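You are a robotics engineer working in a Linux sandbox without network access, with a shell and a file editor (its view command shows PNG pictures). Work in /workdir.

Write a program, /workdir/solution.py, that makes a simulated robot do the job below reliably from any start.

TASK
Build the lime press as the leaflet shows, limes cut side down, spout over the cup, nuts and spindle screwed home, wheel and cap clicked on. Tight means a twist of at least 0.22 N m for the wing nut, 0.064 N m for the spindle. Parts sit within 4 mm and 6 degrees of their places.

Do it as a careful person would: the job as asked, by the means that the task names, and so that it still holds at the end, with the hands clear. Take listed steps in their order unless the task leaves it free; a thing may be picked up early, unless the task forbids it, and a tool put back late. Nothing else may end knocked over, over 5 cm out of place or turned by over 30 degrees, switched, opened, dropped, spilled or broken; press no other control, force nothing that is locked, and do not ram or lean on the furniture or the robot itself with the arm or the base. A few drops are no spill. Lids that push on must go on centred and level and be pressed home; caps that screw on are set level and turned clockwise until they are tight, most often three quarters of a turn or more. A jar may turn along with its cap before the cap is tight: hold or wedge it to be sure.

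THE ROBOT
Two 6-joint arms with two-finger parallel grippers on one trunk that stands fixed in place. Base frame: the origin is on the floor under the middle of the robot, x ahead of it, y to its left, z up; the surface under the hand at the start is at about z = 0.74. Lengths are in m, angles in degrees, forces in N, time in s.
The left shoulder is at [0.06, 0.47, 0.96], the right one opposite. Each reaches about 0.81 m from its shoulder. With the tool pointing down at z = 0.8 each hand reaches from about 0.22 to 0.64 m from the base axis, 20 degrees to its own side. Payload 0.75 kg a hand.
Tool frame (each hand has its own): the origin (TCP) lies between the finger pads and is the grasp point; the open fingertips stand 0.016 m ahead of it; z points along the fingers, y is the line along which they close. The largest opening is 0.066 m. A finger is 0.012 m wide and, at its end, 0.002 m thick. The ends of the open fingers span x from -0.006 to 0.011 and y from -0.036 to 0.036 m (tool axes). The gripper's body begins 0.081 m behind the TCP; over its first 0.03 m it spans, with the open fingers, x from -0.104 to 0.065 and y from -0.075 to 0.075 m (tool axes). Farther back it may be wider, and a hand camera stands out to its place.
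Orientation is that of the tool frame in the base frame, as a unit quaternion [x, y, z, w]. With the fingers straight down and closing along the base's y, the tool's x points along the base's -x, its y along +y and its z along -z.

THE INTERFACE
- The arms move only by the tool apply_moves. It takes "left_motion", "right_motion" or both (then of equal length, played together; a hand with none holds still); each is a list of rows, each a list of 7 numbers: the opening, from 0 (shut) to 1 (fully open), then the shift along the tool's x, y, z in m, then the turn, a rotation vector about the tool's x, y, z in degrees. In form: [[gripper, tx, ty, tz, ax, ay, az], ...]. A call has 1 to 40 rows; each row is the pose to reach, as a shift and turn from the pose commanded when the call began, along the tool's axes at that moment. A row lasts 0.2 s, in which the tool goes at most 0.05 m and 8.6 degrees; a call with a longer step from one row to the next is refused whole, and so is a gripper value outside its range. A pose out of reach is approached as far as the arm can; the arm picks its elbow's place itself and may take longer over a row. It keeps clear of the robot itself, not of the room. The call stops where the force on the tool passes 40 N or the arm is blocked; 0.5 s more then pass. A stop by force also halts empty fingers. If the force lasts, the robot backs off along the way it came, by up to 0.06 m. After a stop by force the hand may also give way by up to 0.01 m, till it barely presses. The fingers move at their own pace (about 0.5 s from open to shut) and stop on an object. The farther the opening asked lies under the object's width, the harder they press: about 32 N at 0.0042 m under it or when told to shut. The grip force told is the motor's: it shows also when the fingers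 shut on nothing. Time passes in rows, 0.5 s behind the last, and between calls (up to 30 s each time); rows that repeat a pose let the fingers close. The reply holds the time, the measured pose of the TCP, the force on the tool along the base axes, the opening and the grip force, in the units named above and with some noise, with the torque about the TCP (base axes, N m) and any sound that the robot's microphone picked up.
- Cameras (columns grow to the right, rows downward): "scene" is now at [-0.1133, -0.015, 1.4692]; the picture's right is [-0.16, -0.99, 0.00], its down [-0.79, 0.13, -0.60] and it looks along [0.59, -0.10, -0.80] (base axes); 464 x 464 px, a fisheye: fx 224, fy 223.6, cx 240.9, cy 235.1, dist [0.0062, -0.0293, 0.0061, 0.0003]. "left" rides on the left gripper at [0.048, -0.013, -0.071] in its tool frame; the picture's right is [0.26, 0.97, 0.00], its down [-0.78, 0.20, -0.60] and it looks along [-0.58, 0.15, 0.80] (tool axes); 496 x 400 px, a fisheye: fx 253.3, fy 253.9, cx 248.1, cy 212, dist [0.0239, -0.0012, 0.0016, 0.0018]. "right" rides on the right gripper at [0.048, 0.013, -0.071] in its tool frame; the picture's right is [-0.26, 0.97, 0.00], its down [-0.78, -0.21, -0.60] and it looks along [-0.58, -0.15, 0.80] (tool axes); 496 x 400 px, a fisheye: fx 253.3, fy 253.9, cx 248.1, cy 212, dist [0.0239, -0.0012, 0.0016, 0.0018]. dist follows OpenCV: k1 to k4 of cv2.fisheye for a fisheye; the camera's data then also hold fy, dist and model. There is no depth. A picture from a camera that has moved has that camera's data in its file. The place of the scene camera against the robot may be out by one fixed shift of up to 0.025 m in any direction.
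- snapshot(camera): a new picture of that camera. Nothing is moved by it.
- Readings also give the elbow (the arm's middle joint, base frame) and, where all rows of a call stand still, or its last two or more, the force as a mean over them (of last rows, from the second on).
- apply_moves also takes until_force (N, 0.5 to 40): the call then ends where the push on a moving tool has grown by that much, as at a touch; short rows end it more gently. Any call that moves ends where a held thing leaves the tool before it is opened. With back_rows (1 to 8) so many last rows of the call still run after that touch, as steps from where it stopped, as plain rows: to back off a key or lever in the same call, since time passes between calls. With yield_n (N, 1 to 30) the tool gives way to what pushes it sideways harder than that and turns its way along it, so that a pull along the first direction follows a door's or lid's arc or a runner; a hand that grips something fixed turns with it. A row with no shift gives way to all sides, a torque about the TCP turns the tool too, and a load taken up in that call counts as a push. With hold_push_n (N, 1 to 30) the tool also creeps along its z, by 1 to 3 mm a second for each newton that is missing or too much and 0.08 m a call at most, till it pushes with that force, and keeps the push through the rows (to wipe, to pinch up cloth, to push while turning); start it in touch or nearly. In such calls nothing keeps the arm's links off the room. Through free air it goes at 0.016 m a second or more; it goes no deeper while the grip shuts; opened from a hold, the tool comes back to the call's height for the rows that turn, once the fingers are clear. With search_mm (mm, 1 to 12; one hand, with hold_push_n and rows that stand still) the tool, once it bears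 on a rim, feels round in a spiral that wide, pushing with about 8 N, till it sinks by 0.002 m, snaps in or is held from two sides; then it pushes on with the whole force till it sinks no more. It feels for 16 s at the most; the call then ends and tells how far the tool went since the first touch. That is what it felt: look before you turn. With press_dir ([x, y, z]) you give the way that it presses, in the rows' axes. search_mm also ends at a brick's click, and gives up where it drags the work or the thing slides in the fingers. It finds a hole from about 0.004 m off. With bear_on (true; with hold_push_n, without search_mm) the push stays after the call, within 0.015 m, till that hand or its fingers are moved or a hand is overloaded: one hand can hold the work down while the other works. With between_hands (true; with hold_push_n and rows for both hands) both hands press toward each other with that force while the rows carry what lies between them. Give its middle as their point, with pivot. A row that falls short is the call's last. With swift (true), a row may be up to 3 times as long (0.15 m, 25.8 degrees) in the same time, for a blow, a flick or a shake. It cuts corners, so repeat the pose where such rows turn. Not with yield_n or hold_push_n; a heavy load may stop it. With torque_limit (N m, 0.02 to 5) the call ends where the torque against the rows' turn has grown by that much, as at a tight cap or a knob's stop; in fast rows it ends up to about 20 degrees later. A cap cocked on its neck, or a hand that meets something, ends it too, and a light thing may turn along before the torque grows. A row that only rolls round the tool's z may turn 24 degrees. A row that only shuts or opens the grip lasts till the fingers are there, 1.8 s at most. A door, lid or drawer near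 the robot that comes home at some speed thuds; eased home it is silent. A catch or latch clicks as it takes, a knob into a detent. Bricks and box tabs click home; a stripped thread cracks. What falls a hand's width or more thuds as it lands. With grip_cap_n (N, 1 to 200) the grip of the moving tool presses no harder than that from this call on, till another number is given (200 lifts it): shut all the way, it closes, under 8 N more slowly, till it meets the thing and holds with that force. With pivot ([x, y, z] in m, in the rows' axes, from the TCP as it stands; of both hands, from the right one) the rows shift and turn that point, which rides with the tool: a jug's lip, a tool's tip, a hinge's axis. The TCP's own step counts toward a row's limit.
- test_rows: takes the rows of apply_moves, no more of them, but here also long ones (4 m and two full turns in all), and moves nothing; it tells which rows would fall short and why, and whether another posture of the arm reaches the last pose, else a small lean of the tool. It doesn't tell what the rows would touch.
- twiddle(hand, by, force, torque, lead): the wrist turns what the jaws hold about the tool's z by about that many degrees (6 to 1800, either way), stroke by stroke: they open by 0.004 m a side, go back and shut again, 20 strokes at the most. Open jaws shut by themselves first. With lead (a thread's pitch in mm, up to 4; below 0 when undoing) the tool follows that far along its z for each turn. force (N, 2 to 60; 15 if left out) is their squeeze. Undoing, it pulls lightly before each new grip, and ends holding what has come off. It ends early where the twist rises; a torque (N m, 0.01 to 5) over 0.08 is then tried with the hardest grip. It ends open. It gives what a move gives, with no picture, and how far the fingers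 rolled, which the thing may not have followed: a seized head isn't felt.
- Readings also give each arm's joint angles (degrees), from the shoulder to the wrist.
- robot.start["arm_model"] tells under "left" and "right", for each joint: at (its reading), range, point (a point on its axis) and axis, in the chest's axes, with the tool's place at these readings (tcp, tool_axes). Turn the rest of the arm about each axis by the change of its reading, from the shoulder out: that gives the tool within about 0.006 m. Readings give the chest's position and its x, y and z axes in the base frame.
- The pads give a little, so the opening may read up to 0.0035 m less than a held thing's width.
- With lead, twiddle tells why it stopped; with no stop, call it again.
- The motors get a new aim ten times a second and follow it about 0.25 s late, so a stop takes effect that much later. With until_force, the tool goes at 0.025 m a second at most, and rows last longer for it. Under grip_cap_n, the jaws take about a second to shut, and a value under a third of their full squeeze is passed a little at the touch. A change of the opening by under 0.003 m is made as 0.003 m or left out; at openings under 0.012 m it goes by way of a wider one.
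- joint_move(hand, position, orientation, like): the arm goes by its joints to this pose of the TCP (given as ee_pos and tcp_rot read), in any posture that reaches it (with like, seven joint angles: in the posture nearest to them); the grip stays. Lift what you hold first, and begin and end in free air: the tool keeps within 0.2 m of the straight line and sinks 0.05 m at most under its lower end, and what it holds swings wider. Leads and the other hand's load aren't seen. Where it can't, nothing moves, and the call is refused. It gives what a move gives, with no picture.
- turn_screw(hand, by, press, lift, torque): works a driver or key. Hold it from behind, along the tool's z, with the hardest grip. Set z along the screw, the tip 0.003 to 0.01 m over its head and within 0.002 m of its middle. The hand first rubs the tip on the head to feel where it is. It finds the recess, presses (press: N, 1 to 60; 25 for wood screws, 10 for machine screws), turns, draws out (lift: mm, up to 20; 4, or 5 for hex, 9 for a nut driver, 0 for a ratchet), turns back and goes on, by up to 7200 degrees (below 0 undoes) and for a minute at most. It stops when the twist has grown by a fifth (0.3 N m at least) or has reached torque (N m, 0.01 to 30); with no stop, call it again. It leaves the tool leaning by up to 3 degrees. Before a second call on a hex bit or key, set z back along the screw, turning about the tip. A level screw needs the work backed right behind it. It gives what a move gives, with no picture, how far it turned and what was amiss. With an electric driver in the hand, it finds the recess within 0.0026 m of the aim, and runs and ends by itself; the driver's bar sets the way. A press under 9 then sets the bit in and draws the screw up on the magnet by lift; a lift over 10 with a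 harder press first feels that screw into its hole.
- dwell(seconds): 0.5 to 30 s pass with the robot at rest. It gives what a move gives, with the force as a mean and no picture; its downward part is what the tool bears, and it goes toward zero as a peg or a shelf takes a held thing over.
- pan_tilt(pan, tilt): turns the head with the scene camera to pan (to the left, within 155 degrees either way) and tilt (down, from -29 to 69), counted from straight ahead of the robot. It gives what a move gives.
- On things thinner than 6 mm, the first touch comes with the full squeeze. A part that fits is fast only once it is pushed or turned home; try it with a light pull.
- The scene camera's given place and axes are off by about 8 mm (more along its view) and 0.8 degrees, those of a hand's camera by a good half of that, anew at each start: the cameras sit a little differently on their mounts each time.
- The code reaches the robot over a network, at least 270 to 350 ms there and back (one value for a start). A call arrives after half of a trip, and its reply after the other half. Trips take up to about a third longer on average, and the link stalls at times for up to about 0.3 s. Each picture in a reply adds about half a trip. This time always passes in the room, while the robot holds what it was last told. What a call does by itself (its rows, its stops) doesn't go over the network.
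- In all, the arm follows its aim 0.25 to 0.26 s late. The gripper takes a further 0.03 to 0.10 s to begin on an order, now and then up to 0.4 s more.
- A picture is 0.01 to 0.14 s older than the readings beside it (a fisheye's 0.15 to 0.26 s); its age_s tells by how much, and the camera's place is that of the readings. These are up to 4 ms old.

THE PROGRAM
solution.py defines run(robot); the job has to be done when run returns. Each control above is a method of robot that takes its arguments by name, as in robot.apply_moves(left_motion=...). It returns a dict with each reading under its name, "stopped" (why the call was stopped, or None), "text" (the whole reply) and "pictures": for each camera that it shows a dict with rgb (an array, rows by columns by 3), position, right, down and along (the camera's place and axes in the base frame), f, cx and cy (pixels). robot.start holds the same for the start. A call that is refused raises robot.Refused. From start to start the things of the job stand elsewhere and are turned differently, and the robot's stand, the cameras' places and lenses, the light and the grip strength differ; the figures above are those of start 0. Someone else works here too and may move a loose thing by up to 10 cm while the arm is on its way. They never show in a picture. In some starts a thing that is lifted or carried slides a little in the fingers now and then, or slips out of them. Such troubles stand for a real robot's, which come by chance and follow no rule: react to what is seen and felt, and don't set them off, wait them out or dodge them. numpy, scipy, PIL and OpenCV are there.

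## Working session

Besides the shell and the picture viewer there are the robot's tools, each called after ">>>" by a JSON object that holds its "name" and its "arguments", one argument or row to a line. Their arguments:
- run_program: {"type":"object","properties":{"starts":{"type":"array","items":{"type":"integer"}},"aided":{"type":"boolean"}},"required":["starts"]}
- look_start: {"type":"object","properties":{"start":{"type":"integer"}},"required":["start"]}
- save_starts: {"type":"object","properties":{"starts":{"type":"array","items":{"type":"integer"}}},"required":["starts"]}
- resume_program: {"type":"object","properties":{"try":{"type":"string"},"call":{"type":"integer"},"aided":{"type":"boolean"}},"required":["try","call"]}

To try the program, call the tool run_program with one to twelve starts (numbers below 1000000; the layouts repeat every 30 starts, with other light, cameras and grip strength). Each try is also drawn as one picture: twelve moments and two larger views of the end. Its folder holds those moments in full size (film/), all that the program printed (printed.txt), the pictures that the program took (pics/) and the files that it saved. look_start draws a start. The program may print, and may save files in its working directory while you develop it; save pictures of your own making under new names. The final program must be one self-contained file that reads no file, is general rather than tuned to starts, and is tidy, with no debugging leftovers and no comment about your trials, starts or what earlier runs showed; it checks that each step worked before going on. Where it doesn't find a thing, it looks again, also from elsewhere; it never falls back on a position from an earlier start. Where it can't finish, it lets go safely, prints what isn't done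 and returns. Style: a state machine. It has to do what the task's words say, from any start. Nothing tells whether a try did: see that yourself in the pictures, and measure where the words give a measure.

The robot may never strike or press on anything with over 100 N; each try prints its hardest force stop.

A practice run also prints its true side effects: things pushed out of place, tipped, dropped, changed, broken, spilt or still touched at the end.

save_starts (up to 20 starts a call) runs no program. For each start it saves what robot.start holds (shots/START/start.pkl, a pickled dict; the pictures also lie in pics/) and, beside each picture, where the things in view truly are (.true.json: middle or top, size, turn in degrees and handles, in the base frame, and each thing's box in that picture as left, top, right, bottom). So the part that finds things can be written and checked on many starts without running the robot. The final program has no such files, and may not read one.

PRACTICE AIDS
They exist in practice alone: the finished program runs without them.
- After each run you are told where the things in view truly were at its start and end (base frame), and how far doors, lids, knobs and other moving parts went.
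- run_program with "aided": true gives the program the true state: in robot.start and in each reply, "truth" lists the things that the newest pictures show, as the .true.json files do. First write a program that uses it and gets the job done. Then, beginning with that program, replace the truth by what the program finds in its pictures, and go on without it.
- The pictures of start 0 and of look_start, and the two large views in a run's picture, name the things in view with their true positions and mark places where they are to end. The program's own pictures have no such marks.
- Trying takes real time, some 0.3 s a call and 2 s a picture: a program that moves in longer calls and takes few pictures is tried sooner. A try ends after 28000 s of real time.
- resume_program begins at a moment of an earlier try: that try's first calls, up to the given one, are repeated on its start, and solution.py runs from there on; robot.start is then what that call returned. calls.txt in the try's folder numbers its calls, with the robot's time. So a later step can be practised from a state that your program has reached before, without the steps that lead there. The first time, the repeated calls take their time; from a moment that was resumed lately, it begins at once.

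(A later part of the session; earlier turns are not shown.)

>>> {"name": "run_program", "arguments": {
  "starts": [95,96,97,98,99,101,102,103,104,105,108]
}}

```text
start 95: the program ran to its end; ended at 2484 s after 1029 calls; force stops 0; side effects: none; picture: runs/049_start95/film.png
truly, at the start (base frame, m): screw press base middle [0.466, -0.014, 0.837], turned -95.0 degrees; juice cup middle [0.275, -0.081, 0.76], turned -150.0 degrees; pip strainer middle [0.266, 0.124, 0.751], turned 91.0 degrees; juice pan middle [0.475, 0.205, 0.754], turned -91.0 degrees; slotted press ring middle [0.482, 0.412, 0.765], turned 57.0 degrees; brass sieve middle [0.308, 0.411, 0.752], turned 53.0 degrees; lime half middle [0.263, 0.001, 0.753], turned 49.0 degrees; lime half middle [0.242, -0.444, 0.753], turned 110.0 degrees; lime half middle [0.291, -0.268, 0.761], turned -83.0 degrees; press plate middle [0.31, 0.252, 0.759], turned -90.0 degrees; crossbar middle [0.436, -0.282, 0.75], turned -90.0 degrees; brass sleeve middle [0.624, -0.476, 0.765], turned 77.0 degrees; washer middle [0.5, -0.321, 0.757], turned -91.0 degrees; brass sleeve middle [0.32, -0.186, 0.765], turned 22.0 degrees; washer middle [0.499, -0.361, 0.757], turned -91.0 degrees; wing nut middle [0.574, -0.355, 0.756], turned -91.0 degrees
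truly, at the end (base frame, m): screw press base middle [0.397, 0.209, 0.837], turned -118.0 degrees; juice cup middle [0.336, 0.241, 0.774], turned -74.0 degrees; pip strainer middle [0.338, 0.24, 0.794], turned 99.0 degrees; juice pan middle [0.422, 0.196, 0.82], turned -118.0 degrees; slotted press ring middle [0.435, 0.187, 0.841], turned 12.0 degrees; press plate middle [0.435, 0.188, 0.865], turned -88.0 degrees; crossbar middle [0.435, 0.189, 0.912], turned -118.0 degrees; brass sleeve middle [0.389, 0.107, 0.877], turned 129.0 degrees; washer middle [0.479, 0.271, 0.919], turned -38.0 degrees; brass sleeve middle [0.479, 0.271, 0.877], turned 38.0 degrees; washer middle [0.39, 0.106, 0.919], turned -38.0 degrees; wing nut middle [0.389, 0.106, 0.932], turned -125.0 degrees; wing nut middle [0.479, 0.271, 0.932], turned 37.0 degrees; spindle middle [0.435, 0.189, 0.932], turned -179.0 degrees; hand wheel middle [0.435, 0.189, 0.958], turned 58.0 degrees; end cap middle [0.435, 0.189, 0.976], turned 149.0 degrees
pick: the nut lies otherwise than it seemed
pick: the nut lies otherwise than it seemed
the press is built

start 96: the program ran to its end; ended at 1867 s after 785 calls; force stops 0; side effects: none; picture: runs/049_start96/film.png
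truly, at the start (base frame, m): screw press base middle [0.433, -0.01, 0.837], turned -90.0 degrees; juice cup middle [0.342, -0.195, 0.76], turned -6.0 degrees; pip strainer middle [0.267, 0.1, 0.751], turned 129.0 degrees; juice pan middle [0.466, 0.21, 0.754], turned -97.0 degrees; slotted press ring middle [0.667, 0.378, 0.765], turned 55.0 degrees; brass sieve middle [0.378, 0.426, 0.752], turned -61.0 degrees; lime half middle [0.6, -0.055, 0.753], turned 77.0 degrees; lime half middle [0.359, -0.264, 0.758], turned -4.0 degrees; lime half middle [0.345, -0.386, 0.759], turned 14.0 degrees; press plate middle [0.287, 0.224, 0.759], turned -13.0 degrees; crossbar middle [0.421, -0.325, 0.75], turned 87.0 degrees; brass sleeve middle [0.587, 0.062, 0.765], turned 83.0 degrees; washer middle [0.497, -0.32, 0.757], turned -90.0 degrees; brass sleeve middle [0.369, -0.532, 0.765], turned 54.0 degrees; washer middle [0.497, -0.36, 0.757], turned -90.0 degrees; wing nut middle [0.621, -0.389, 0.748], turned 64.0 degrees
truly, at the end (base frame, m): screw press base middle [0.408, 0.209, 0.837], turned -124.0 degrees; juice cup middle [0.351, 0.248, 0.774], turned 20.0 degrees; pip strainer middle [0.352, 0.248, 0.794], turned 126.0 degrees; juice pan middle [0.43, 0.193, 0.82], turned -123.0 degrees; slotted press ring middle [0.442, 0.185, 0.841], turned 53.0 degrees; brass sieve middle [0.443, 0.184, 0.828], turned -125.0 degrees; lime half middle [0.44, 0.155, 0.833], turned 37.0 degrees; lime half middle [0.47, 0.199, 0.833], turned 147.0 degrees; press plate middle [0.443, 0.186, 0.865], turned -8.0 degrees; crossbar middle [0.442, 0.186, 0.912], turned 56.0 degrees; washer middle [0.618, 0.128, 0.741], turned 168.0 degrees; washer middle [0.499, -0.36, 0.757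], turned -90.0 degrees; wing nut middle [0.621, -0.389, 0.748], turned 64.0 degrees; wing nut middle [0.267, 0.009, 0.748], turned -145.0 degrees; spindle middle [0.511, -0.185, 0.761], turned -65.0 degrees; hand wheel middle [0.693, -0.409, 0.748], turned 173.0 degrees
put_down: the plate has slipped out of the fingers
put_down: the sleeve has slipped out of the fingers
pick: the washer isn't gripped
insert: the washer has slipped out of the fingers
choose: the washer can't be brought to its place as it seems to lie
choose: the washer can't be brought to its place as it seems to lie
choose: the washer can't be brought to its place as it seems to lie
choose: the washer can't be brought to its place as it seems to lie
choose: the washer can't be brought to its place as it seems to lie
choose: the washer can't be brought to its place as it seems to lie
choose: the washer can't be brought to its place as it seems to lie
choose: the washer can't be brought to its place as it seems to lie
choose: the washer can't be brought to its place as it seems to lie
choose: the washer can't be brought to its place as it seems to lie
choose: the washer can't be brought to its place as it seems to lie
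choose: the washer can't be brought to its place as it seems to lie
choose: the washer can't be brought to its place as it seems to lie
choose: the washer can't be brought to its place as it seems to lie
choose: the washer can't be brought to its place as it seems to lie
choose: the washer can't be brought to its place as it seems to lie
choose: the washer can't be brought to its place as it seems to lie
choose: the washer can't be brought to its place as it seems to lie
choose: the washer can't be brought to its place as it seems to lie
choose: the washer can't be brought to its place as it seems to lie
choose: the washer can't be brought to its place as it seems to lie
choose: the washer can't be brought to its place as it seems to lie
choose: the washer can't be brought to its place as it seems to lie
choose: the washer can't be brought to its place as it seems to lie
choose: the washer can't be brought to its place as it seems to lie
choose: the washer can't be brought to its place as it seems to lie
choose: the washer can't be brought to its place as it seems to lie
not done: washer, washer, nut, nut, spindle, wheel, cap

start 97: the program ran to its end; ended at 2624 s after 1154 calls; force stops 0; side effects: none; picture: runs/049_start97/film.png
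truly, at the start (base frame, m): screw press base middle [0.417, -0.012, 0.837], turned -86.0 degrees; juice cup middle [0.287, -0.199, 0.76], turned -75.0 degrees; pip strainer middle [0.245, 0.12, 0.751], turned 65.0 degrees; juice pan middle [0.513, 0.222, 0.754], turned -80.0 degrees; slotted press ring middle [0.712, 0.405, 0.765], turned -149.0 degrees; brass sieve middle [0.443, 0.45, 0.752], turned 45.0 degrees; lime half middle [0.257, -0.303, 0.761], turned -21.0 degrees; lime half middle [0.236, -0.111, 0.753], turned 172.0 degrees; lime half middle [0.282, -0.404, 0.761], turned -103.0 degrees; press plate middle [0.307, 0.256, 0.759], turned 1.0 degrees; crossbar middle [0.389, -0.297, 0.75], turned -91.0 degrees; brass sleeve middle [0.428, -0.17, 0.748], turned -87.0 degrees; washer middle [0.482, -0.316, 0.757], turned -93.0 degrees; brass sleeve middle [0.625, -0.19, 0.765], turned 10.0 degrees; washer middle [0.48, -0.356, 0.757], turned -93.0 degrees; wing nut middle [0.382, -0.494, 0.748], turned 171.0 degrees
truly, at the end (base frame, m): screw press base middle [0.398, 0.21, 0.837], turned -112.0 degrees; juice cup middle [0.334, 0.235, 0.774], turned -37.0 degrees; pip strainer middle [0.335, 0.233, 0.794], turned -148.0 degrees; juice pan middle [0.425, 0.199, 0.82], turned -113.0 degrees; slotted press ring middle [0.437, 0.193, 0.841], turned -156.0 degrees; brass sieve middle [0.438, 0.193, 0.828], turned -22.0 degrees; press plate middle [0.438, 0.192, 0.865], turned 9.0 degrees; crossbar middle [0.438, 0.195, 0.912], turned -112.0 degrees; brass sleeve middle [0.472, 0.281, 0.877], turned -179.0 degrees; washer middle [0.472, 0.281, 0.919], turned -47.0 degrees; brass sleeve middle [0.403, 0.107, 0.877], turned 35.0 degrees; washer middle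 [0.403, 0.107, 0.919], turned -30.0 degrees; wing nut middle [0.403, 0.107, 0.932], turned -134.0 degrees; wing nut middle [0.472, 0.281, 0.932], turned -137.0 degrees; spindle middle [0.438, 0.195, 0.932], turned -46.0 degrees; hand wheel middle [0.438, 0.195, 0.958], turned 104.0 degrees
put_down: the washer has slipped out of the fingers
pick: the nut lies otherwise than it seemed
insert: the spindle has slipped out of the fingers
the press is built

start 98: the program ran to its end; ended at 2537 s after 1061 calls; force stops 0; side effects: none; picture: runs/049_start98/film.png
truly, at the start (base frame, m): screw press base middle [0.533, 0.09, 0.837], turned -90.0 degrees; juice cup middle [0.367, 0.007, 0.76], turned 115.0 degrees; pip strainer middle [0.378, 0.226, 0.751], turned -94.0 degrees; juice pan middle [0.579, 0.356, 0.754], turned -77.0 degrees; slotted press ring middle [0.689, 0.554, 0.765], turned -34.0 degrees; brass sieve middle [0.462, 0.545, 0.752], turned 175.0 degrees; lime half middle [0.379, -0.179, 0.759], turned 29.0 degrees; lime half middle [0.454, -0.295, 0.759], turned -18.0 degrees; lime half middle [0.36, -0.352, 0.761], turned -134.0 degrees; press plate middle [0.39, 0.334, 0.759], turned -81.0 degrees; crossbar middle [0.51, -0.428, 0.75], turned 180.0 degrees; brass sleeve middle [0.753, -0.372, 0.765], turned -130.0 degrees; washer middle [0.597, -0.22, 0.757], turned -90.0 degrees; brass sleeve middle [0.458, -0.069, 0.765], turned -157.0 degrees; washer middle [0.597, -0.26, 0.757], turned -90.0 degrees; wing nut middle [0.37, 0.158, 0.748], turned 114.0 degrees
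truly, at the end (base frame, m): screw press base middle [0.399, 0.207, 0.837], turned -114.0 degrees; juice cup middle [0.336, 0.235, 0.774], turned 137.0 degrees; pip strainer middle [0.336, 0.235, 0.794], turned -88.0 degrees; juice pan middle [0.423, 0.196, 0.82], turned -112.0 degrees; slotted press ring middle [0.438, 0.189, 0.841], turned -46.0 degrees; press plate middle [0.438, 0.188, 0.865], turned -87.0 degrees; crossbar middle [0.438, 0.189, 0.912], turned -114.0 degrees; brass sleeve middle [0.399, 0.104, 0.877], turned -32.0 degrees; washer middle [0.476, 0.275, 0.919], turned -81.0 degrees; brass sleeve middle [0.475, 0.276, 0.877], turned -135.0 degrees; washer middle [0.399, 0.105, 0.919], turned -75.0 degrees; wing nut middle [0.476, 0.276, 0.932], turned -5.0 degrees; wing nut middle [0.399, 0.104, 0.932], turned 58.0 degrees; spindle middle [0.438, 0.189, 0.932], turned -140.0 degrees; hand wheel middle [0.438, 0.189, 0.958], turned -129.0 degrees; end cap middle [0.438, 0.189, 0.976], turned 160.0 degrees
pick: the lime isn't where it should be
pick: the cap isn't gripped
the press is built

start 99: the program ran to its end; ended at 2269 s after 968 calls; force stops 0; side effects: none; picture: runs/049_start99/film.png
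truly, at the start (base frame, m): screw press base middle [0.433, 0.04, 0.837], turned -90.0 degrees; juice cup middle [0.305, -0.127, 0.76], turned 175.0 degrees; pip strainer middle [0.274, 0.109, 0.751], turned 107.0 degrees; juice pan middle [0.539, 0.301, 0.754], turned 94.0 degrees; slotted press ring middle [0.52, 0.511, 0.765], turned 157.0 degrees; brass sieve middle [0.315, 0.459, 0.752], turned -64.0 degrees; lime half middle [0.331, -0.265, 0.761], turned 155.0 degrees; lime half middle [0.334, -0.402, 0.76], turned 4.0 degrees; lime half middle [0.269, -0.006, 0.753], turned 126.0 degrees; press plate middle [0.309, 0.289, 0.759], turned -168.0 degrees; crossbar middle [0.421, -0.214, 0.75], turned -91.0 degrees; brass sleeve middle [0.615, -0.12, 0.765], turned -63.0 degrees; washer middle [0.497, -0.27, 0.757], turned -90.0 degrees; brass sleeve middle [0.522, -0.438, 0.765], turned -127.0 degrees; washer middle [0.497, -0.31, 0.757], turned -90.0 degrees; wing nut middle [0.366, -0.183, 0.748], turned -176.0 degrees
truly, at the end (base frame, m): screw press base middle [0.319, 0.192, 0.837], turned -81.0 degrees; juice cup middle [0.25, 0.18, 0.774], turned -115.0 degrees; pip strainer middle [0.249, 0.178, 0.794], turned 71.0 degrees; juice pan middle [0.345, 0.198, 0.82], turned -82.0 degrees; slotted press ring middle [0.359, 0.199, 0.841], turned 109.0 degrees; press plate middle [0.36, 0.199, 0.865], turned -173.0 degrees; crossbar middle [0.361, 0.2, 0.912], turned -81.0 degrees; brass sleeve middle [0.345, 0.292, 0.877], turned -69.0 degrees; washer middle [0.345, 0.292, 0.919], turned -49.0 degrees; brass sleeve middle [0.375, 0.106, 0.877], turned -43.0 degrees; washer middle [0.375, 0.106, 0.919], turned -27.0 degrees; wing nut middle [0.375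, 0.106, 0.932], turned -109.0 degrees; wing nut middle [0.345, 0.292, 0.932], turned -92.0 degrees; spindle middle [0.361, 0.2, 0.932], turned -5.0 degrees; hand wheel middle [0.361, 0.2, 0.958], turned -90.0 degrees; end cap middle [0.361, 0.2, 0.976], turned -157.0 degrees
pick: the pan isn't where it should be
the press is built

start 101: the program ran to its end; ended at 2294 s after 980 calls; force stops 0; side effects: none; picture: runs/049_start101/film.png
truly, at the start (base frame, m): screw press base middle [0.412, 0.001, 0.837], turned -91.0 degrees; juice cup middle [0.325, -0.178, 0.76], turned 66.0 degrees; pip strainer middle [0.251, 0.12, 0.751], turned 172.0 degrees; juice pan middle [0.499, 0.215, 0.754], turned -95.0 degrees; slotted press ring middle [0.536, 0.496, 0.765], turned -106.0 degrees; brass sieve middle [0.39, 0.503, 0.752], turned -176.0 degrees; lime half middle [0.258, 0.04, 0.753], turned -175.0 degrees; lime half middle [0.253, -0.102, 0.753], turned 91.0 degrees; lime half middle [0.364, -0.492, 0.753], turned 77.0 degrees; press plate middle [0.307, 0.302, 0.759], turned 53.0 degrees; crossbar middle [0.432, -0.241, 0.75], turned -91.0 degrees; brass sleeve middle [0.726, -0.233, 0.765], turned 94.0 degrees; washer middle [0.497, -0.32, 0.757], turned -90.0 degrees; brass sleeve middle [0.426, -0.485, 0.765], turned -13.0 degrees; washer middle [0.497, -0.36, 0.757], turned -90.0 degrees; wing nut middle [0.382, -0.414, 0.748], turned -165.0 degrees
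truly, at the end (base frame, m): screw press base middle [0.398, 0.195, 0.837], turned -125.0 degrees; juice cup middle [0.342, 0.235, 0.774], turned -74.0 degrees; pip strainer middle [0.343, 0.234, 0.794], turned -58.0 degrees; juice pan middle [0.421, 0.178, 0.82], turned -124.0 degrees; slotted press ring middle [0.434, 0.17, 0.841], turned 179.0 degrees; press plate middle [0.434, 0.171, 0.865], turned 48.0 degrees; crossbar middle [0.434, 0.171, 0.912], turned -125.0 degrees; brass sleeve middle [0.487, 0.248, 0.877], turned -167.0 degrees; washer middle [0.487, 0.247, 0.919], turned -31.0 degrees; brass sleeve middle [0.379, 0.094, 0.877], turned 45.0 degrees; washer middle [0.379, 0.094, 0.919], turned -5.0 degrees; wing nut middle [0.379, 0.094, 0.932], turned -134.0 degrees; wing nut middle [0.487, 0.248, 0.932], turned 46.0 degrees; spindle middle [0.434, 0.171, 0.932], turned -153.0 degrees; hand wheel middle [0.434, 0.171, 0.958], turned -161.0 degrees; end cap middle [0.434, 0.171, 0.976], turned -83.0 degrees
the press is built

start 102: the program ran to its end; ended at 3007 s after 1278 calls; force stops 0; side effects: none; picture: runs/049_start102/film.png
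truly, at the start (base frame, m): screw press base middle [0.376, -0.01, 0.837], turned -178.0 degrees; juice cup middle [0.28, -0.179, 0.76], turned -26.0 degrees; pip strainer middle [0.301, 0.147, 0.751], turned -90.0 degrees; juice pan middle [0.481, 0.227, 0.754], turned -91.0 degrees; slotted press ring middle [0.649, 0.407, 0.765], turned 5.0 degrees; brass sieve middle [0.481, 0.461, 0.752], turned -10.0 degrees; lime half middle [0.353, -0.294, 0.761], turned 52.0 degrees; lime half middle [0.263, -0.487, 0.753], turned 147.0 degrees; lime half middle [0.31, -0.37, 0.761], turned -7.0 degrees; press plate middle [0.293, 0.252, 0.759], turned -96.0 degrees; crossbar middle [0.416, -0.308, 0.75], turned -90.0 degrees; brass sleeve middle [0.46, -0.512, 0.765], turned -70.0 degrees; washer middle [0.497, -0.32, 0.757], turned -90.0 degrees; brass sleeve middle [0.509, -0.218, 0.773], turned -80.0 degrees; washer middle [0.497, -0.36, 0.757], turned -90.0 degrees; wing nut middle [0.603, -0.319, 0.748], turned -177.0 degrees
truly, at the end (base frame, m): screw press base middle [0.311, 0.181, 0.837], turned -167.0 degrees; juice cup middle [0.297, 0.249, 0.774], turned -178.0 degrees; pip strainer middle [0.297, 0.247, 0.794], turned -80.0 degrees; juice pan middle [0.317, 0.153, 0.82], turned -168.0 degrees; slotted press ring middle [0.32, 0.139, 0.841], turned -91.0 degrees; press plate middle [0.321, 0.139, 0.865], turned -97.0 degrees; crossbar middle [0.321, 0.139, 0.912], turned 13.0 degrees; brass sleeve middle [0.229, 0.119, 0.877], turned -26.0 degrees; washer middle [0.412, 0.16, 0.919], turned -115.0 degrees; washer middle [0.23, 0.119, 0.919], turned -100.0 degrees; wing nut middle [0.229, 0.119, 0.932], turned 30.0 degrees; wing nut middle [0.412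, 0.161, 0.932], turned -12.0 degrees; spindle middle [0.321, 0.139, 0.932], turned -131.0 degrees; hand wheel middle [0.321, 0.139, 0.958], turned 83.0 degrees; end cap middle [0.321, 0.139, 0.976], turned -27.0 degrees; small lime board middle [0.321, -0.328, 0.744], turned -91.0 degrees
put_down: the plate has slipped out of the fingers
pick: the crossbar isn't where it should be
click: the cap doesn't go on
the press is built

start 103: the program ran to its end; ended at 2506 s after 1096 calls; force stops 0; side effects: none; picture: runs/049_start103/film.png
truly, at the start (base frame, m): screw press base middle [0.433, 0.04, 0.837], turned -90.0 degrees; juice cup middle [0.35, -0.128, 0.76], turned -79.0 degrees; pip strainer middle [0.269, 0.081, 0.751], turned -106.0 degrees; juice pan middle [0.499, 0.258, 0.754], turned -97.0 degrees; slotted press ring middle [0.591, 0.463, 0.765], turned -40.0 degrees; brass sieve middle [0.371, 0.558, 0.752], turned -156.0 degrees; lime half middle [0.61, -0.052, 0.753], turned 86.0 degrees; lime half middle [0.234, -0.355, 0.753], turned 175.0 degrees; lime half middle [0.358, -0.283, 0.757], turned 178.0 degrees; press plate middle [0.285, 0.312, 0.759], turned -53.0 degrees; crossbar middle [0.41, -0.225, 0.75], turned -90.0 degrees; brass sleeve middle [0.294, -0.062, 0.765], turned -130.0 degrees; washer middle [0.497, -0.27, 0.757], turned -90.0 degrees; brass sleeve middle [0.629, -0.296, 0.765], turned 114.0 degrees; washer middle [0.497, -0.31, 0.757], turned -90.0 degrees; wing nut middle [0.36, -0.43, 0.748], turned -20.0 degrees
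truly, at the end (base frame, m): screw press base middle [0.399, 0.21, 0.837], turned -116.0 degrees; juice cup middle [0.336, 0.239, 0.774], turned 46.0 degrees; pip strainer middle [0.338, 0.238, 0.794], turned -114.0 degrees; juice pan middle [0.425, 0.197, 0.82], turned -115.0 degrees; slotted press ring middle [0.438, 0.19, 0.841], turned -110.0 degrees; brass sieve middle [0.437, 0.19, 0.828], turned 119.0 degrees; press plate middle [0.438, 0.19, 0.865], turned -64.0 degrees; crossbar middle [0.438, 0.192, 0.912], turned -116.0 degrees; brass sleeve middle [0.478, 0.276, 0.877], turned -140.0 degrees; washer middle [0.478, 0.276, 0.919], turned -31.0 degrees; brass sleeve middle [0.397, 0.107, 0.877], turned -105.0 degrees; washer middle [0.396, 0.107, 0.919], turned -5.0 degrees; wing nut middle [0.396, 0.107, 0.932], turned 57.0 degrees; wing nut middle [0.478, 0.276, 0.932], turned 36.0 degrees; spindle middle [0.438, 0.192, 0.932], turned -70.0 degrees; hand wheel middle [0.438, 0.192, 0.958], turned 57.0 degrees
pick: the nut lies otherwise than it seemed
the press is built

start 104: the program ran to its end; ended at 1935 s after 758 calls; force stops 0; side effects: none; picture: runs/049_start104/film.png
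truly, at the start (base frame, m): screw press base middle [0.511, 0.058, 0.837], turned -88.0 degrees; juice cup middle [0.332, 0.024, 0.76], turned 89.0 degrees; pip strainer middle [0.325, 0.187, 0.751], turned 67.0 degrees; juice pan middle [0.521, 0.268, 0.754], turned -89.0 degrees; slotted press ring middle [0.564, 0.464, 0.765], turned -118.0 degrees; brass sieve middle [0.371, 0.488, 0.752], turned 157.0 degrees; lime half middle [0.368, -0.138, 0.753], turned 69.0 degrees; lime half middle [0.295, -0.054, 0.753], turned -71.0 degrees; lime half middle [0.285, -0.308, 0.753], turned -12.0 degrees; press plate middle [0.34, 0.31, 0.759], turned -92.0 degrees; crossbar middle [0.46, -0.225, 0.75], turned -90.0 degrees; brass sleeve middle [0.403, -0.493, 0.765], turned -115.0 degrees; washer middle [0.557, -0.276, 0.757], turned -92.0 degrees; brass sleeve middle [0.732, -0.267, 0.765], turned 156.0 degrees; washer middle [0.556, -0.316, 0.757], turned -92.0 degrees; wing nut middle [0.3, -0.21, 0.747], turned -59.0 degrees
truly, at the end (base frame, m): screw press base middle [0.37, 0.207, 0.837], turned -93.0 degrees; juice cup middle [0.3, 0.21, 0.774], turned 101.0 degrees; pip strainer middle [0.301, 0.209, 0.794], turned 60.0 degrees; juice pan middle [0.396, 0.207, 0.82], turned -93.0 degrees; slotted press ring middle [0.412, 0.204, 0.841], turned -167.0 degrees; press plate middle [0.411, 0.205, 0.865], turned -95.0 degrees; crossbar middle [0.411, 0.205, 0.912], turned -93.0 degrees; washer middle [0.323, -0.011, 0.75], turned -59.0 degrees; brass sleeve middle [0.416, 0.298, 0.877], turned 137.0 degrees; wing nut middle [0.299, -0.21, 0.747], turned -58.0 degrees; wing nut middle [0.493, -0.423, 0.748], turned -98.0 degrees; spindle middle [0.411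, -0.322, 0.753], turned 116.0 degrees; hand wheel middle [0.394, -0.43, 0.748], turned -15.0 degrees; end cap middle [0.735, -0.35, 0.749], turned 40.0 degrees; small lime board middle [0.349, -0.285, 0.744], turned -91.0 degrees; parts board middle [0.586, -0.257, 0.757], turned -92.0 degrees
pick: the washer has slipped out of the fingers
not done: washer, nut, nut, spindle, wheel, cap

start 105: the program ran to its end; ended at 2315 s after 976 calls; force stops 0; side effects: none; picture: runs/049_start105/film.png
truly, at the start (base frame, m): screw press base middle [0.52, 0.08, 0.837], turned -5.0 degrees; juice cup middle [0.319, -0.066, 0.76], turned 108.0 degrees; pip strainer middle [0.332, 0.155, 0.751], turned -138.0 degrees; juice pan middle [0.526, 0.3, 0.754], turned -84.0 degrees; slotted press ring middle [0.528, 0.607, 0.765], turned -171.0 degrees; brass sieve middle [0.389, 0.542, 0.752], turned -1.0 degrees; lime half middle [0.296, -0.161, 0.757], turned 72.0 degrees; lime half middle [0.352, -0.236, 0.761], turned -90.0 degrees; lime half middle [0.352, -0.302, 0.761], turned -90.0 degrees; press plate middle [0.342, 0.308, 0.759], turned 113.0 degrees; crossbar middle [0.468, -0.192, 0.75], turned -81.0 degrees; brass sleeve middle [0.683, -0.275, 0.765], turned -3.0 degrees; washer middle [0.547, -0.22, 0.757], turned -90.0 degrees; brass sleeve middle [0.419, -0.409, 0.765], turned 115.0 degrees; washer middle [0.547, -0.26, 0.757], turned -90.0 degrees; wing nut middle [0.554, -0.161, 0.756], turned -82.0 degrees
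truly, at the end (base frame, m): screw press base middle [0.398, 0.114, 0.837], turned 21.0 degrees; juice cup middle [0.424, 0.049, 0.774], turned 114.0 degrees; pip strainer middle [0.424, 0.05, 0.794], turned -147.0 degrees; juice pan middle [0.388, 0.139, 0.82], turned 21.0 degrees; slotted press ring middle [0.384, 0.153, 0.841], turned 137.0 degrees; press plate middle [0.385, 0.153, 0.865], turned 104.0 degrees; crossbar middle [0.383, 0.153, 0.912], turned 21.0 degrees; washer middle [0.296, 0.12, 0.919], turned -76.0 degrees; brass sleeve middle [0.296, 0.12, 0.877], turned 152.0 degrees; washer middle [0.471, 0.186, 0.919], turned -34.0 degrees; wing nut middle [0.295, 0.12, 0.932], turned 175.0 degrees; wing nut middle [0.471, 0.186, 0.932], turned -5.0 degrees; spindle middle [0.383, 0.153, 0.932], turned 136.0 degrees; hand wheel middle [0.383, 0.153, 0.958], turned -6.0 degrees; end cap middle [0.383, 0.153, 0.976], turned 16.0 degrees; small lime board middle [0.351, -0.235, 0.744], turned -90.0 degrees
pick: the pan isn't where it should be
pick: the nut lies otherwise than it seemed
the press is built

start 108: the program ran to its end; ended at 2540 s after 1027 calls; force stops 0; side effects: none; picture: runs/049_start108/film.png
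truly, at the start (base frame, m): screw press base middle [0.433, -0.01, 0.837], turned -90.0 degrees; juice cup middle [0.267, 0.031, 0.76], turned 145.0 degrees; pip strainer middle [0.299, 0.151, 0.751], turned -84.0 degrees; juice pan middle [0.491, 0.206, 0.754], turned -90.0 degrees; slotted press ring middle [0.589, 0.403, 0.765], turned -59.0 degrees; brass sieve middle [0.358, 0.464, 0.752], turned 172.0 degrees; lime half middle [0.319, -0.426, 0.761], turned 163.0 degrees; lime half middle [0.308, -0.26, 0.761], turned -17.0 degrees; lime half middle [0.253, -0.169, 0.753], turned -125.0 degrees; press plate middle [0.287, 0.264, 0.759], turned -2.0 degrees; crossbar middle [0.413, -0.265, 0.75], turned -83.0 degrees; brass sleeve middle [0.282, -0.093, 0.765], turned 71.0 degrees; washer middle [0.499, -0.333, 0.757], turned -89.0 degrees; brass sleeve middle [0.321, -0.203, 0.765], turned 169.0 degrees; washer middle [0.5, -0.373, 0.757], turned -89.0 degrees; wing nut middle [0.595, -0.32, 0.748], turned 10.0 degrees
truly, at the end (base frame, m): screw press base middle [0.369, 0.212, 0.837], turned -107.0 degrees; juice cup middle [0.303, 0.231, 0.774], turned 157.0 degrees; pip strainer middle [0.304, 0.23, 0.794], turned -72.0 degrees; juice pan middle [0.396, 0.202, 0.82], turned -105.0 degrees; slotted press ring middle [0.409, 0.198, 0.841], turned -104.0 degrees; press plate middle [0.41, 0.198, 0.865], turned 10.0 degrees; crossbar middle [0.409, 0.2, 0.912], turned -107.0 degrees; brass sleeve middle [0.437, 0.288, 0.877], turned -96.0 degrees; washer middle [0.437, 0.288, 0.919], turned -42.0 degrees; brass sleeve middle [0.381, 0.109, 0.877], turned 168.0 degrees; washer middle [0.382, 0.109, 0.919], turned -4.0 degrees; wing nut middle [0.437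, 0.289, 0.932], turned 50.0 degrees; wing nut middle [0.381, 0.109, 0.932], turned 63.0 degrees; spindle middle [0.409, 0.2, 0.932], turned -128.0 degrees; hand wheel middle [0.409, 0.2, 0.958], turned 117.0 degrees; end cap middle [0.409, 0.2, 0.976], turned 169.0 degrees
pick: the nut lies otherwise than it seemed
put_down: the nut isn't where it should be
the press is built
```

```bash
cd /workdir && ls runs/049_start96 runs/049_start96/film && ls runs/049_start96/pics | wc -l && tail -30 runs/049_start96/calls.txt | cut -c1-200; ls runs/049_start104/pics | tail -30; tail -100 runs/049_start104/calls.txt | cut -c1-160
```

```text
runs/049_start96:
calls.txt
film
film.png
pics
printed.txt
solution.py

runs/049_start96/film:
00_0s.png
01_41s.png
02_148s.png
03_215s.png
04_304s.png
05_421s.png
06_662s.png
07_910s.png
08_1128s.png
09_1328s.png
10_1640s.png
11_1867s.png
464
756 1798.4 s snapshot
757 1802.5 s apply_moves
758 1802.8 s snapshot
759 1805.3 s apply_moves
760 1809.1 s apply_moves
761 1809.4 s snapshot
762 1813.4 s apply_moves
763 1813.8 s snapshot
764 1816.3 s apply_moves
765 1820.1 s apply_moves
766 1820.4 s snapshot
767 1824.4 s apply_moves
768 1824.8 s snapshot
769 1827.7 s apply_moves
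770 1831.5 s apply_moves
771 1831.9 s snapshot
772 1835.8 s apply_moves
773 1836.2 s snapshot
774 1839.0 s apply_moves
775 1842.7 s apply_moves
776 1843.1 s snapshot
777 1847.0 s apply_moves
778 1847.4 s snapshot
779 1850.1 s apply_moves
780 1853.8 s apply_moves
781 1854.2 s snapshot
782 1858.1 s apply_moves
783 1858.5 s snapshot
784 1861.2 s apply_moves
785 1867.0 s apply_moves
781_left.json
781_left.png
783_left.json
783_left.png
785_left.json
785_left.png
789_right.json
789_right.png
791_right.json
791_right.png
793_right.json
793_right.png
795_right.json
795_right.png
798_left.json
798_left.png
801_right.json
801_right.png
804_left.json
804_left.png
807_left.json
807_left.png
809_left.json
809_left.png
811_left.json
811_left.png
813_left.json
813_left.png
815_left.json
815_left.png
659 1606.3 s apply_moves
660 1607.6 s apply_moves
661 1608.9 s apply_moves
662 1611.0 s apply_moves
663 1611.3 s snapshot
664 1613.2 s apply_moves
665 1614.7 s apply_moves
666 1617.2 s apply_moves
667 1618.6 s apply_moves
668 1619.0 s snapshot
669 1621.8 s apply_moves
670 1622.2 s snapshot
671 1626.7 s apply_moves
672 1630.3 s apply_moves
673 1630.6 s snapshot
674 1635.2 s apply_moves
675 1635.7 s snapshot
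676 1640.7 s apply_moves
677 1641.0 s snapshot
678 1645.7 s apply_moves
679 1646.1 s snapshot
680 1652.1 s apply_moves
681 1658.1 s apply_moves
682 1658.6 s snapshot
683 1664.9 s apply_moves
684 1670.9 s apply_moves
685 1671.3 s snapshot
686 1677.8 s apply_moves
687 1684.9 s apply_moves
688 1685.3 s snapshot
689 1694.7 s apply_moves
690 1696.9 s apply_moves
691 1697.3 s snapshot
692 1704.2 s apply_moves
693 1704.6 s snapshot
694 1709.3 s apply_moves
695 1709.7 s snapshot
696 1716.2 s apply_moves
697 1716.5 s snapshot
698 1721.1 s apply_moves
699 1721.5 s snapshot
700 1729.5 s apply_moves
701 1733.1 s apply_moves
702 1733.4 s snapshot
703 1738.0 s apply_moves
704 1738.5 s snapshot
705 1743.5 s apply_moves
706 1743.9 s snapshot
707 1748.5 s apply_moves
708 1749.0 s snapshot
709 1755.0 s apply_moves
710 1761.0 s apply_moves
711 1761.4 s snapshot
712 1767.8 s apply_moves
713 1773.8 s apply_moves
714 1774.1 s snapshot
715 1780.3 s apply_moves
716 1787.5 s apply_moves
717 1787.8 s snapshot
718 1797.1 s apply_moves
719 1799.4 s apply_moves
720 1799.7 s snapshot
721 1806.6 s apply_moves
722 1807.0 s snapshot
723 1811.5 s apply_moves
724 1812.0 s snapshot
725 1818.7 s apply_moves
726 1819.0 s snapshot
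727 1823.6 s apply_moves
728 1824.0 s snapshot
729 1831.7 s apply_moves
730 1835.3 s apply_moves
731 1835.7 s snapshot
732 1840.3 s apply_moves
733 1840.7 s snapshot
734 1845.8 s apply_moves
735 1846.1 s snapshot
736 1850.7 s apply_moves
737 1851.1 s snapshot
738 1857.2 s apply_moves
739 1863.1 s apply_moves
740 1863.5 s snapshot
741 1869.9 s apply_moves
742 1876.0 s apply_moves
743 1876.3 s snapshot
744 1882.8 s apply_moves
745 1890.2 s apply_moves
746 1890.6 s snapshot
747 1899.8 s apply_moves
748 1902.2 s apply_moves
749 1902.6 s snapshot
750 1909.5 s apply_moves
751 1909.9 s snapshot
752 1914.5 s apply_moves
753 1915.0 s snapshot
754 1921.8 s apply_moves
755 1922.1 s snapshot
756 1926.7 s apply_moves
757 1927.1 s snapshot
758 1935.0 s apply_moves
```

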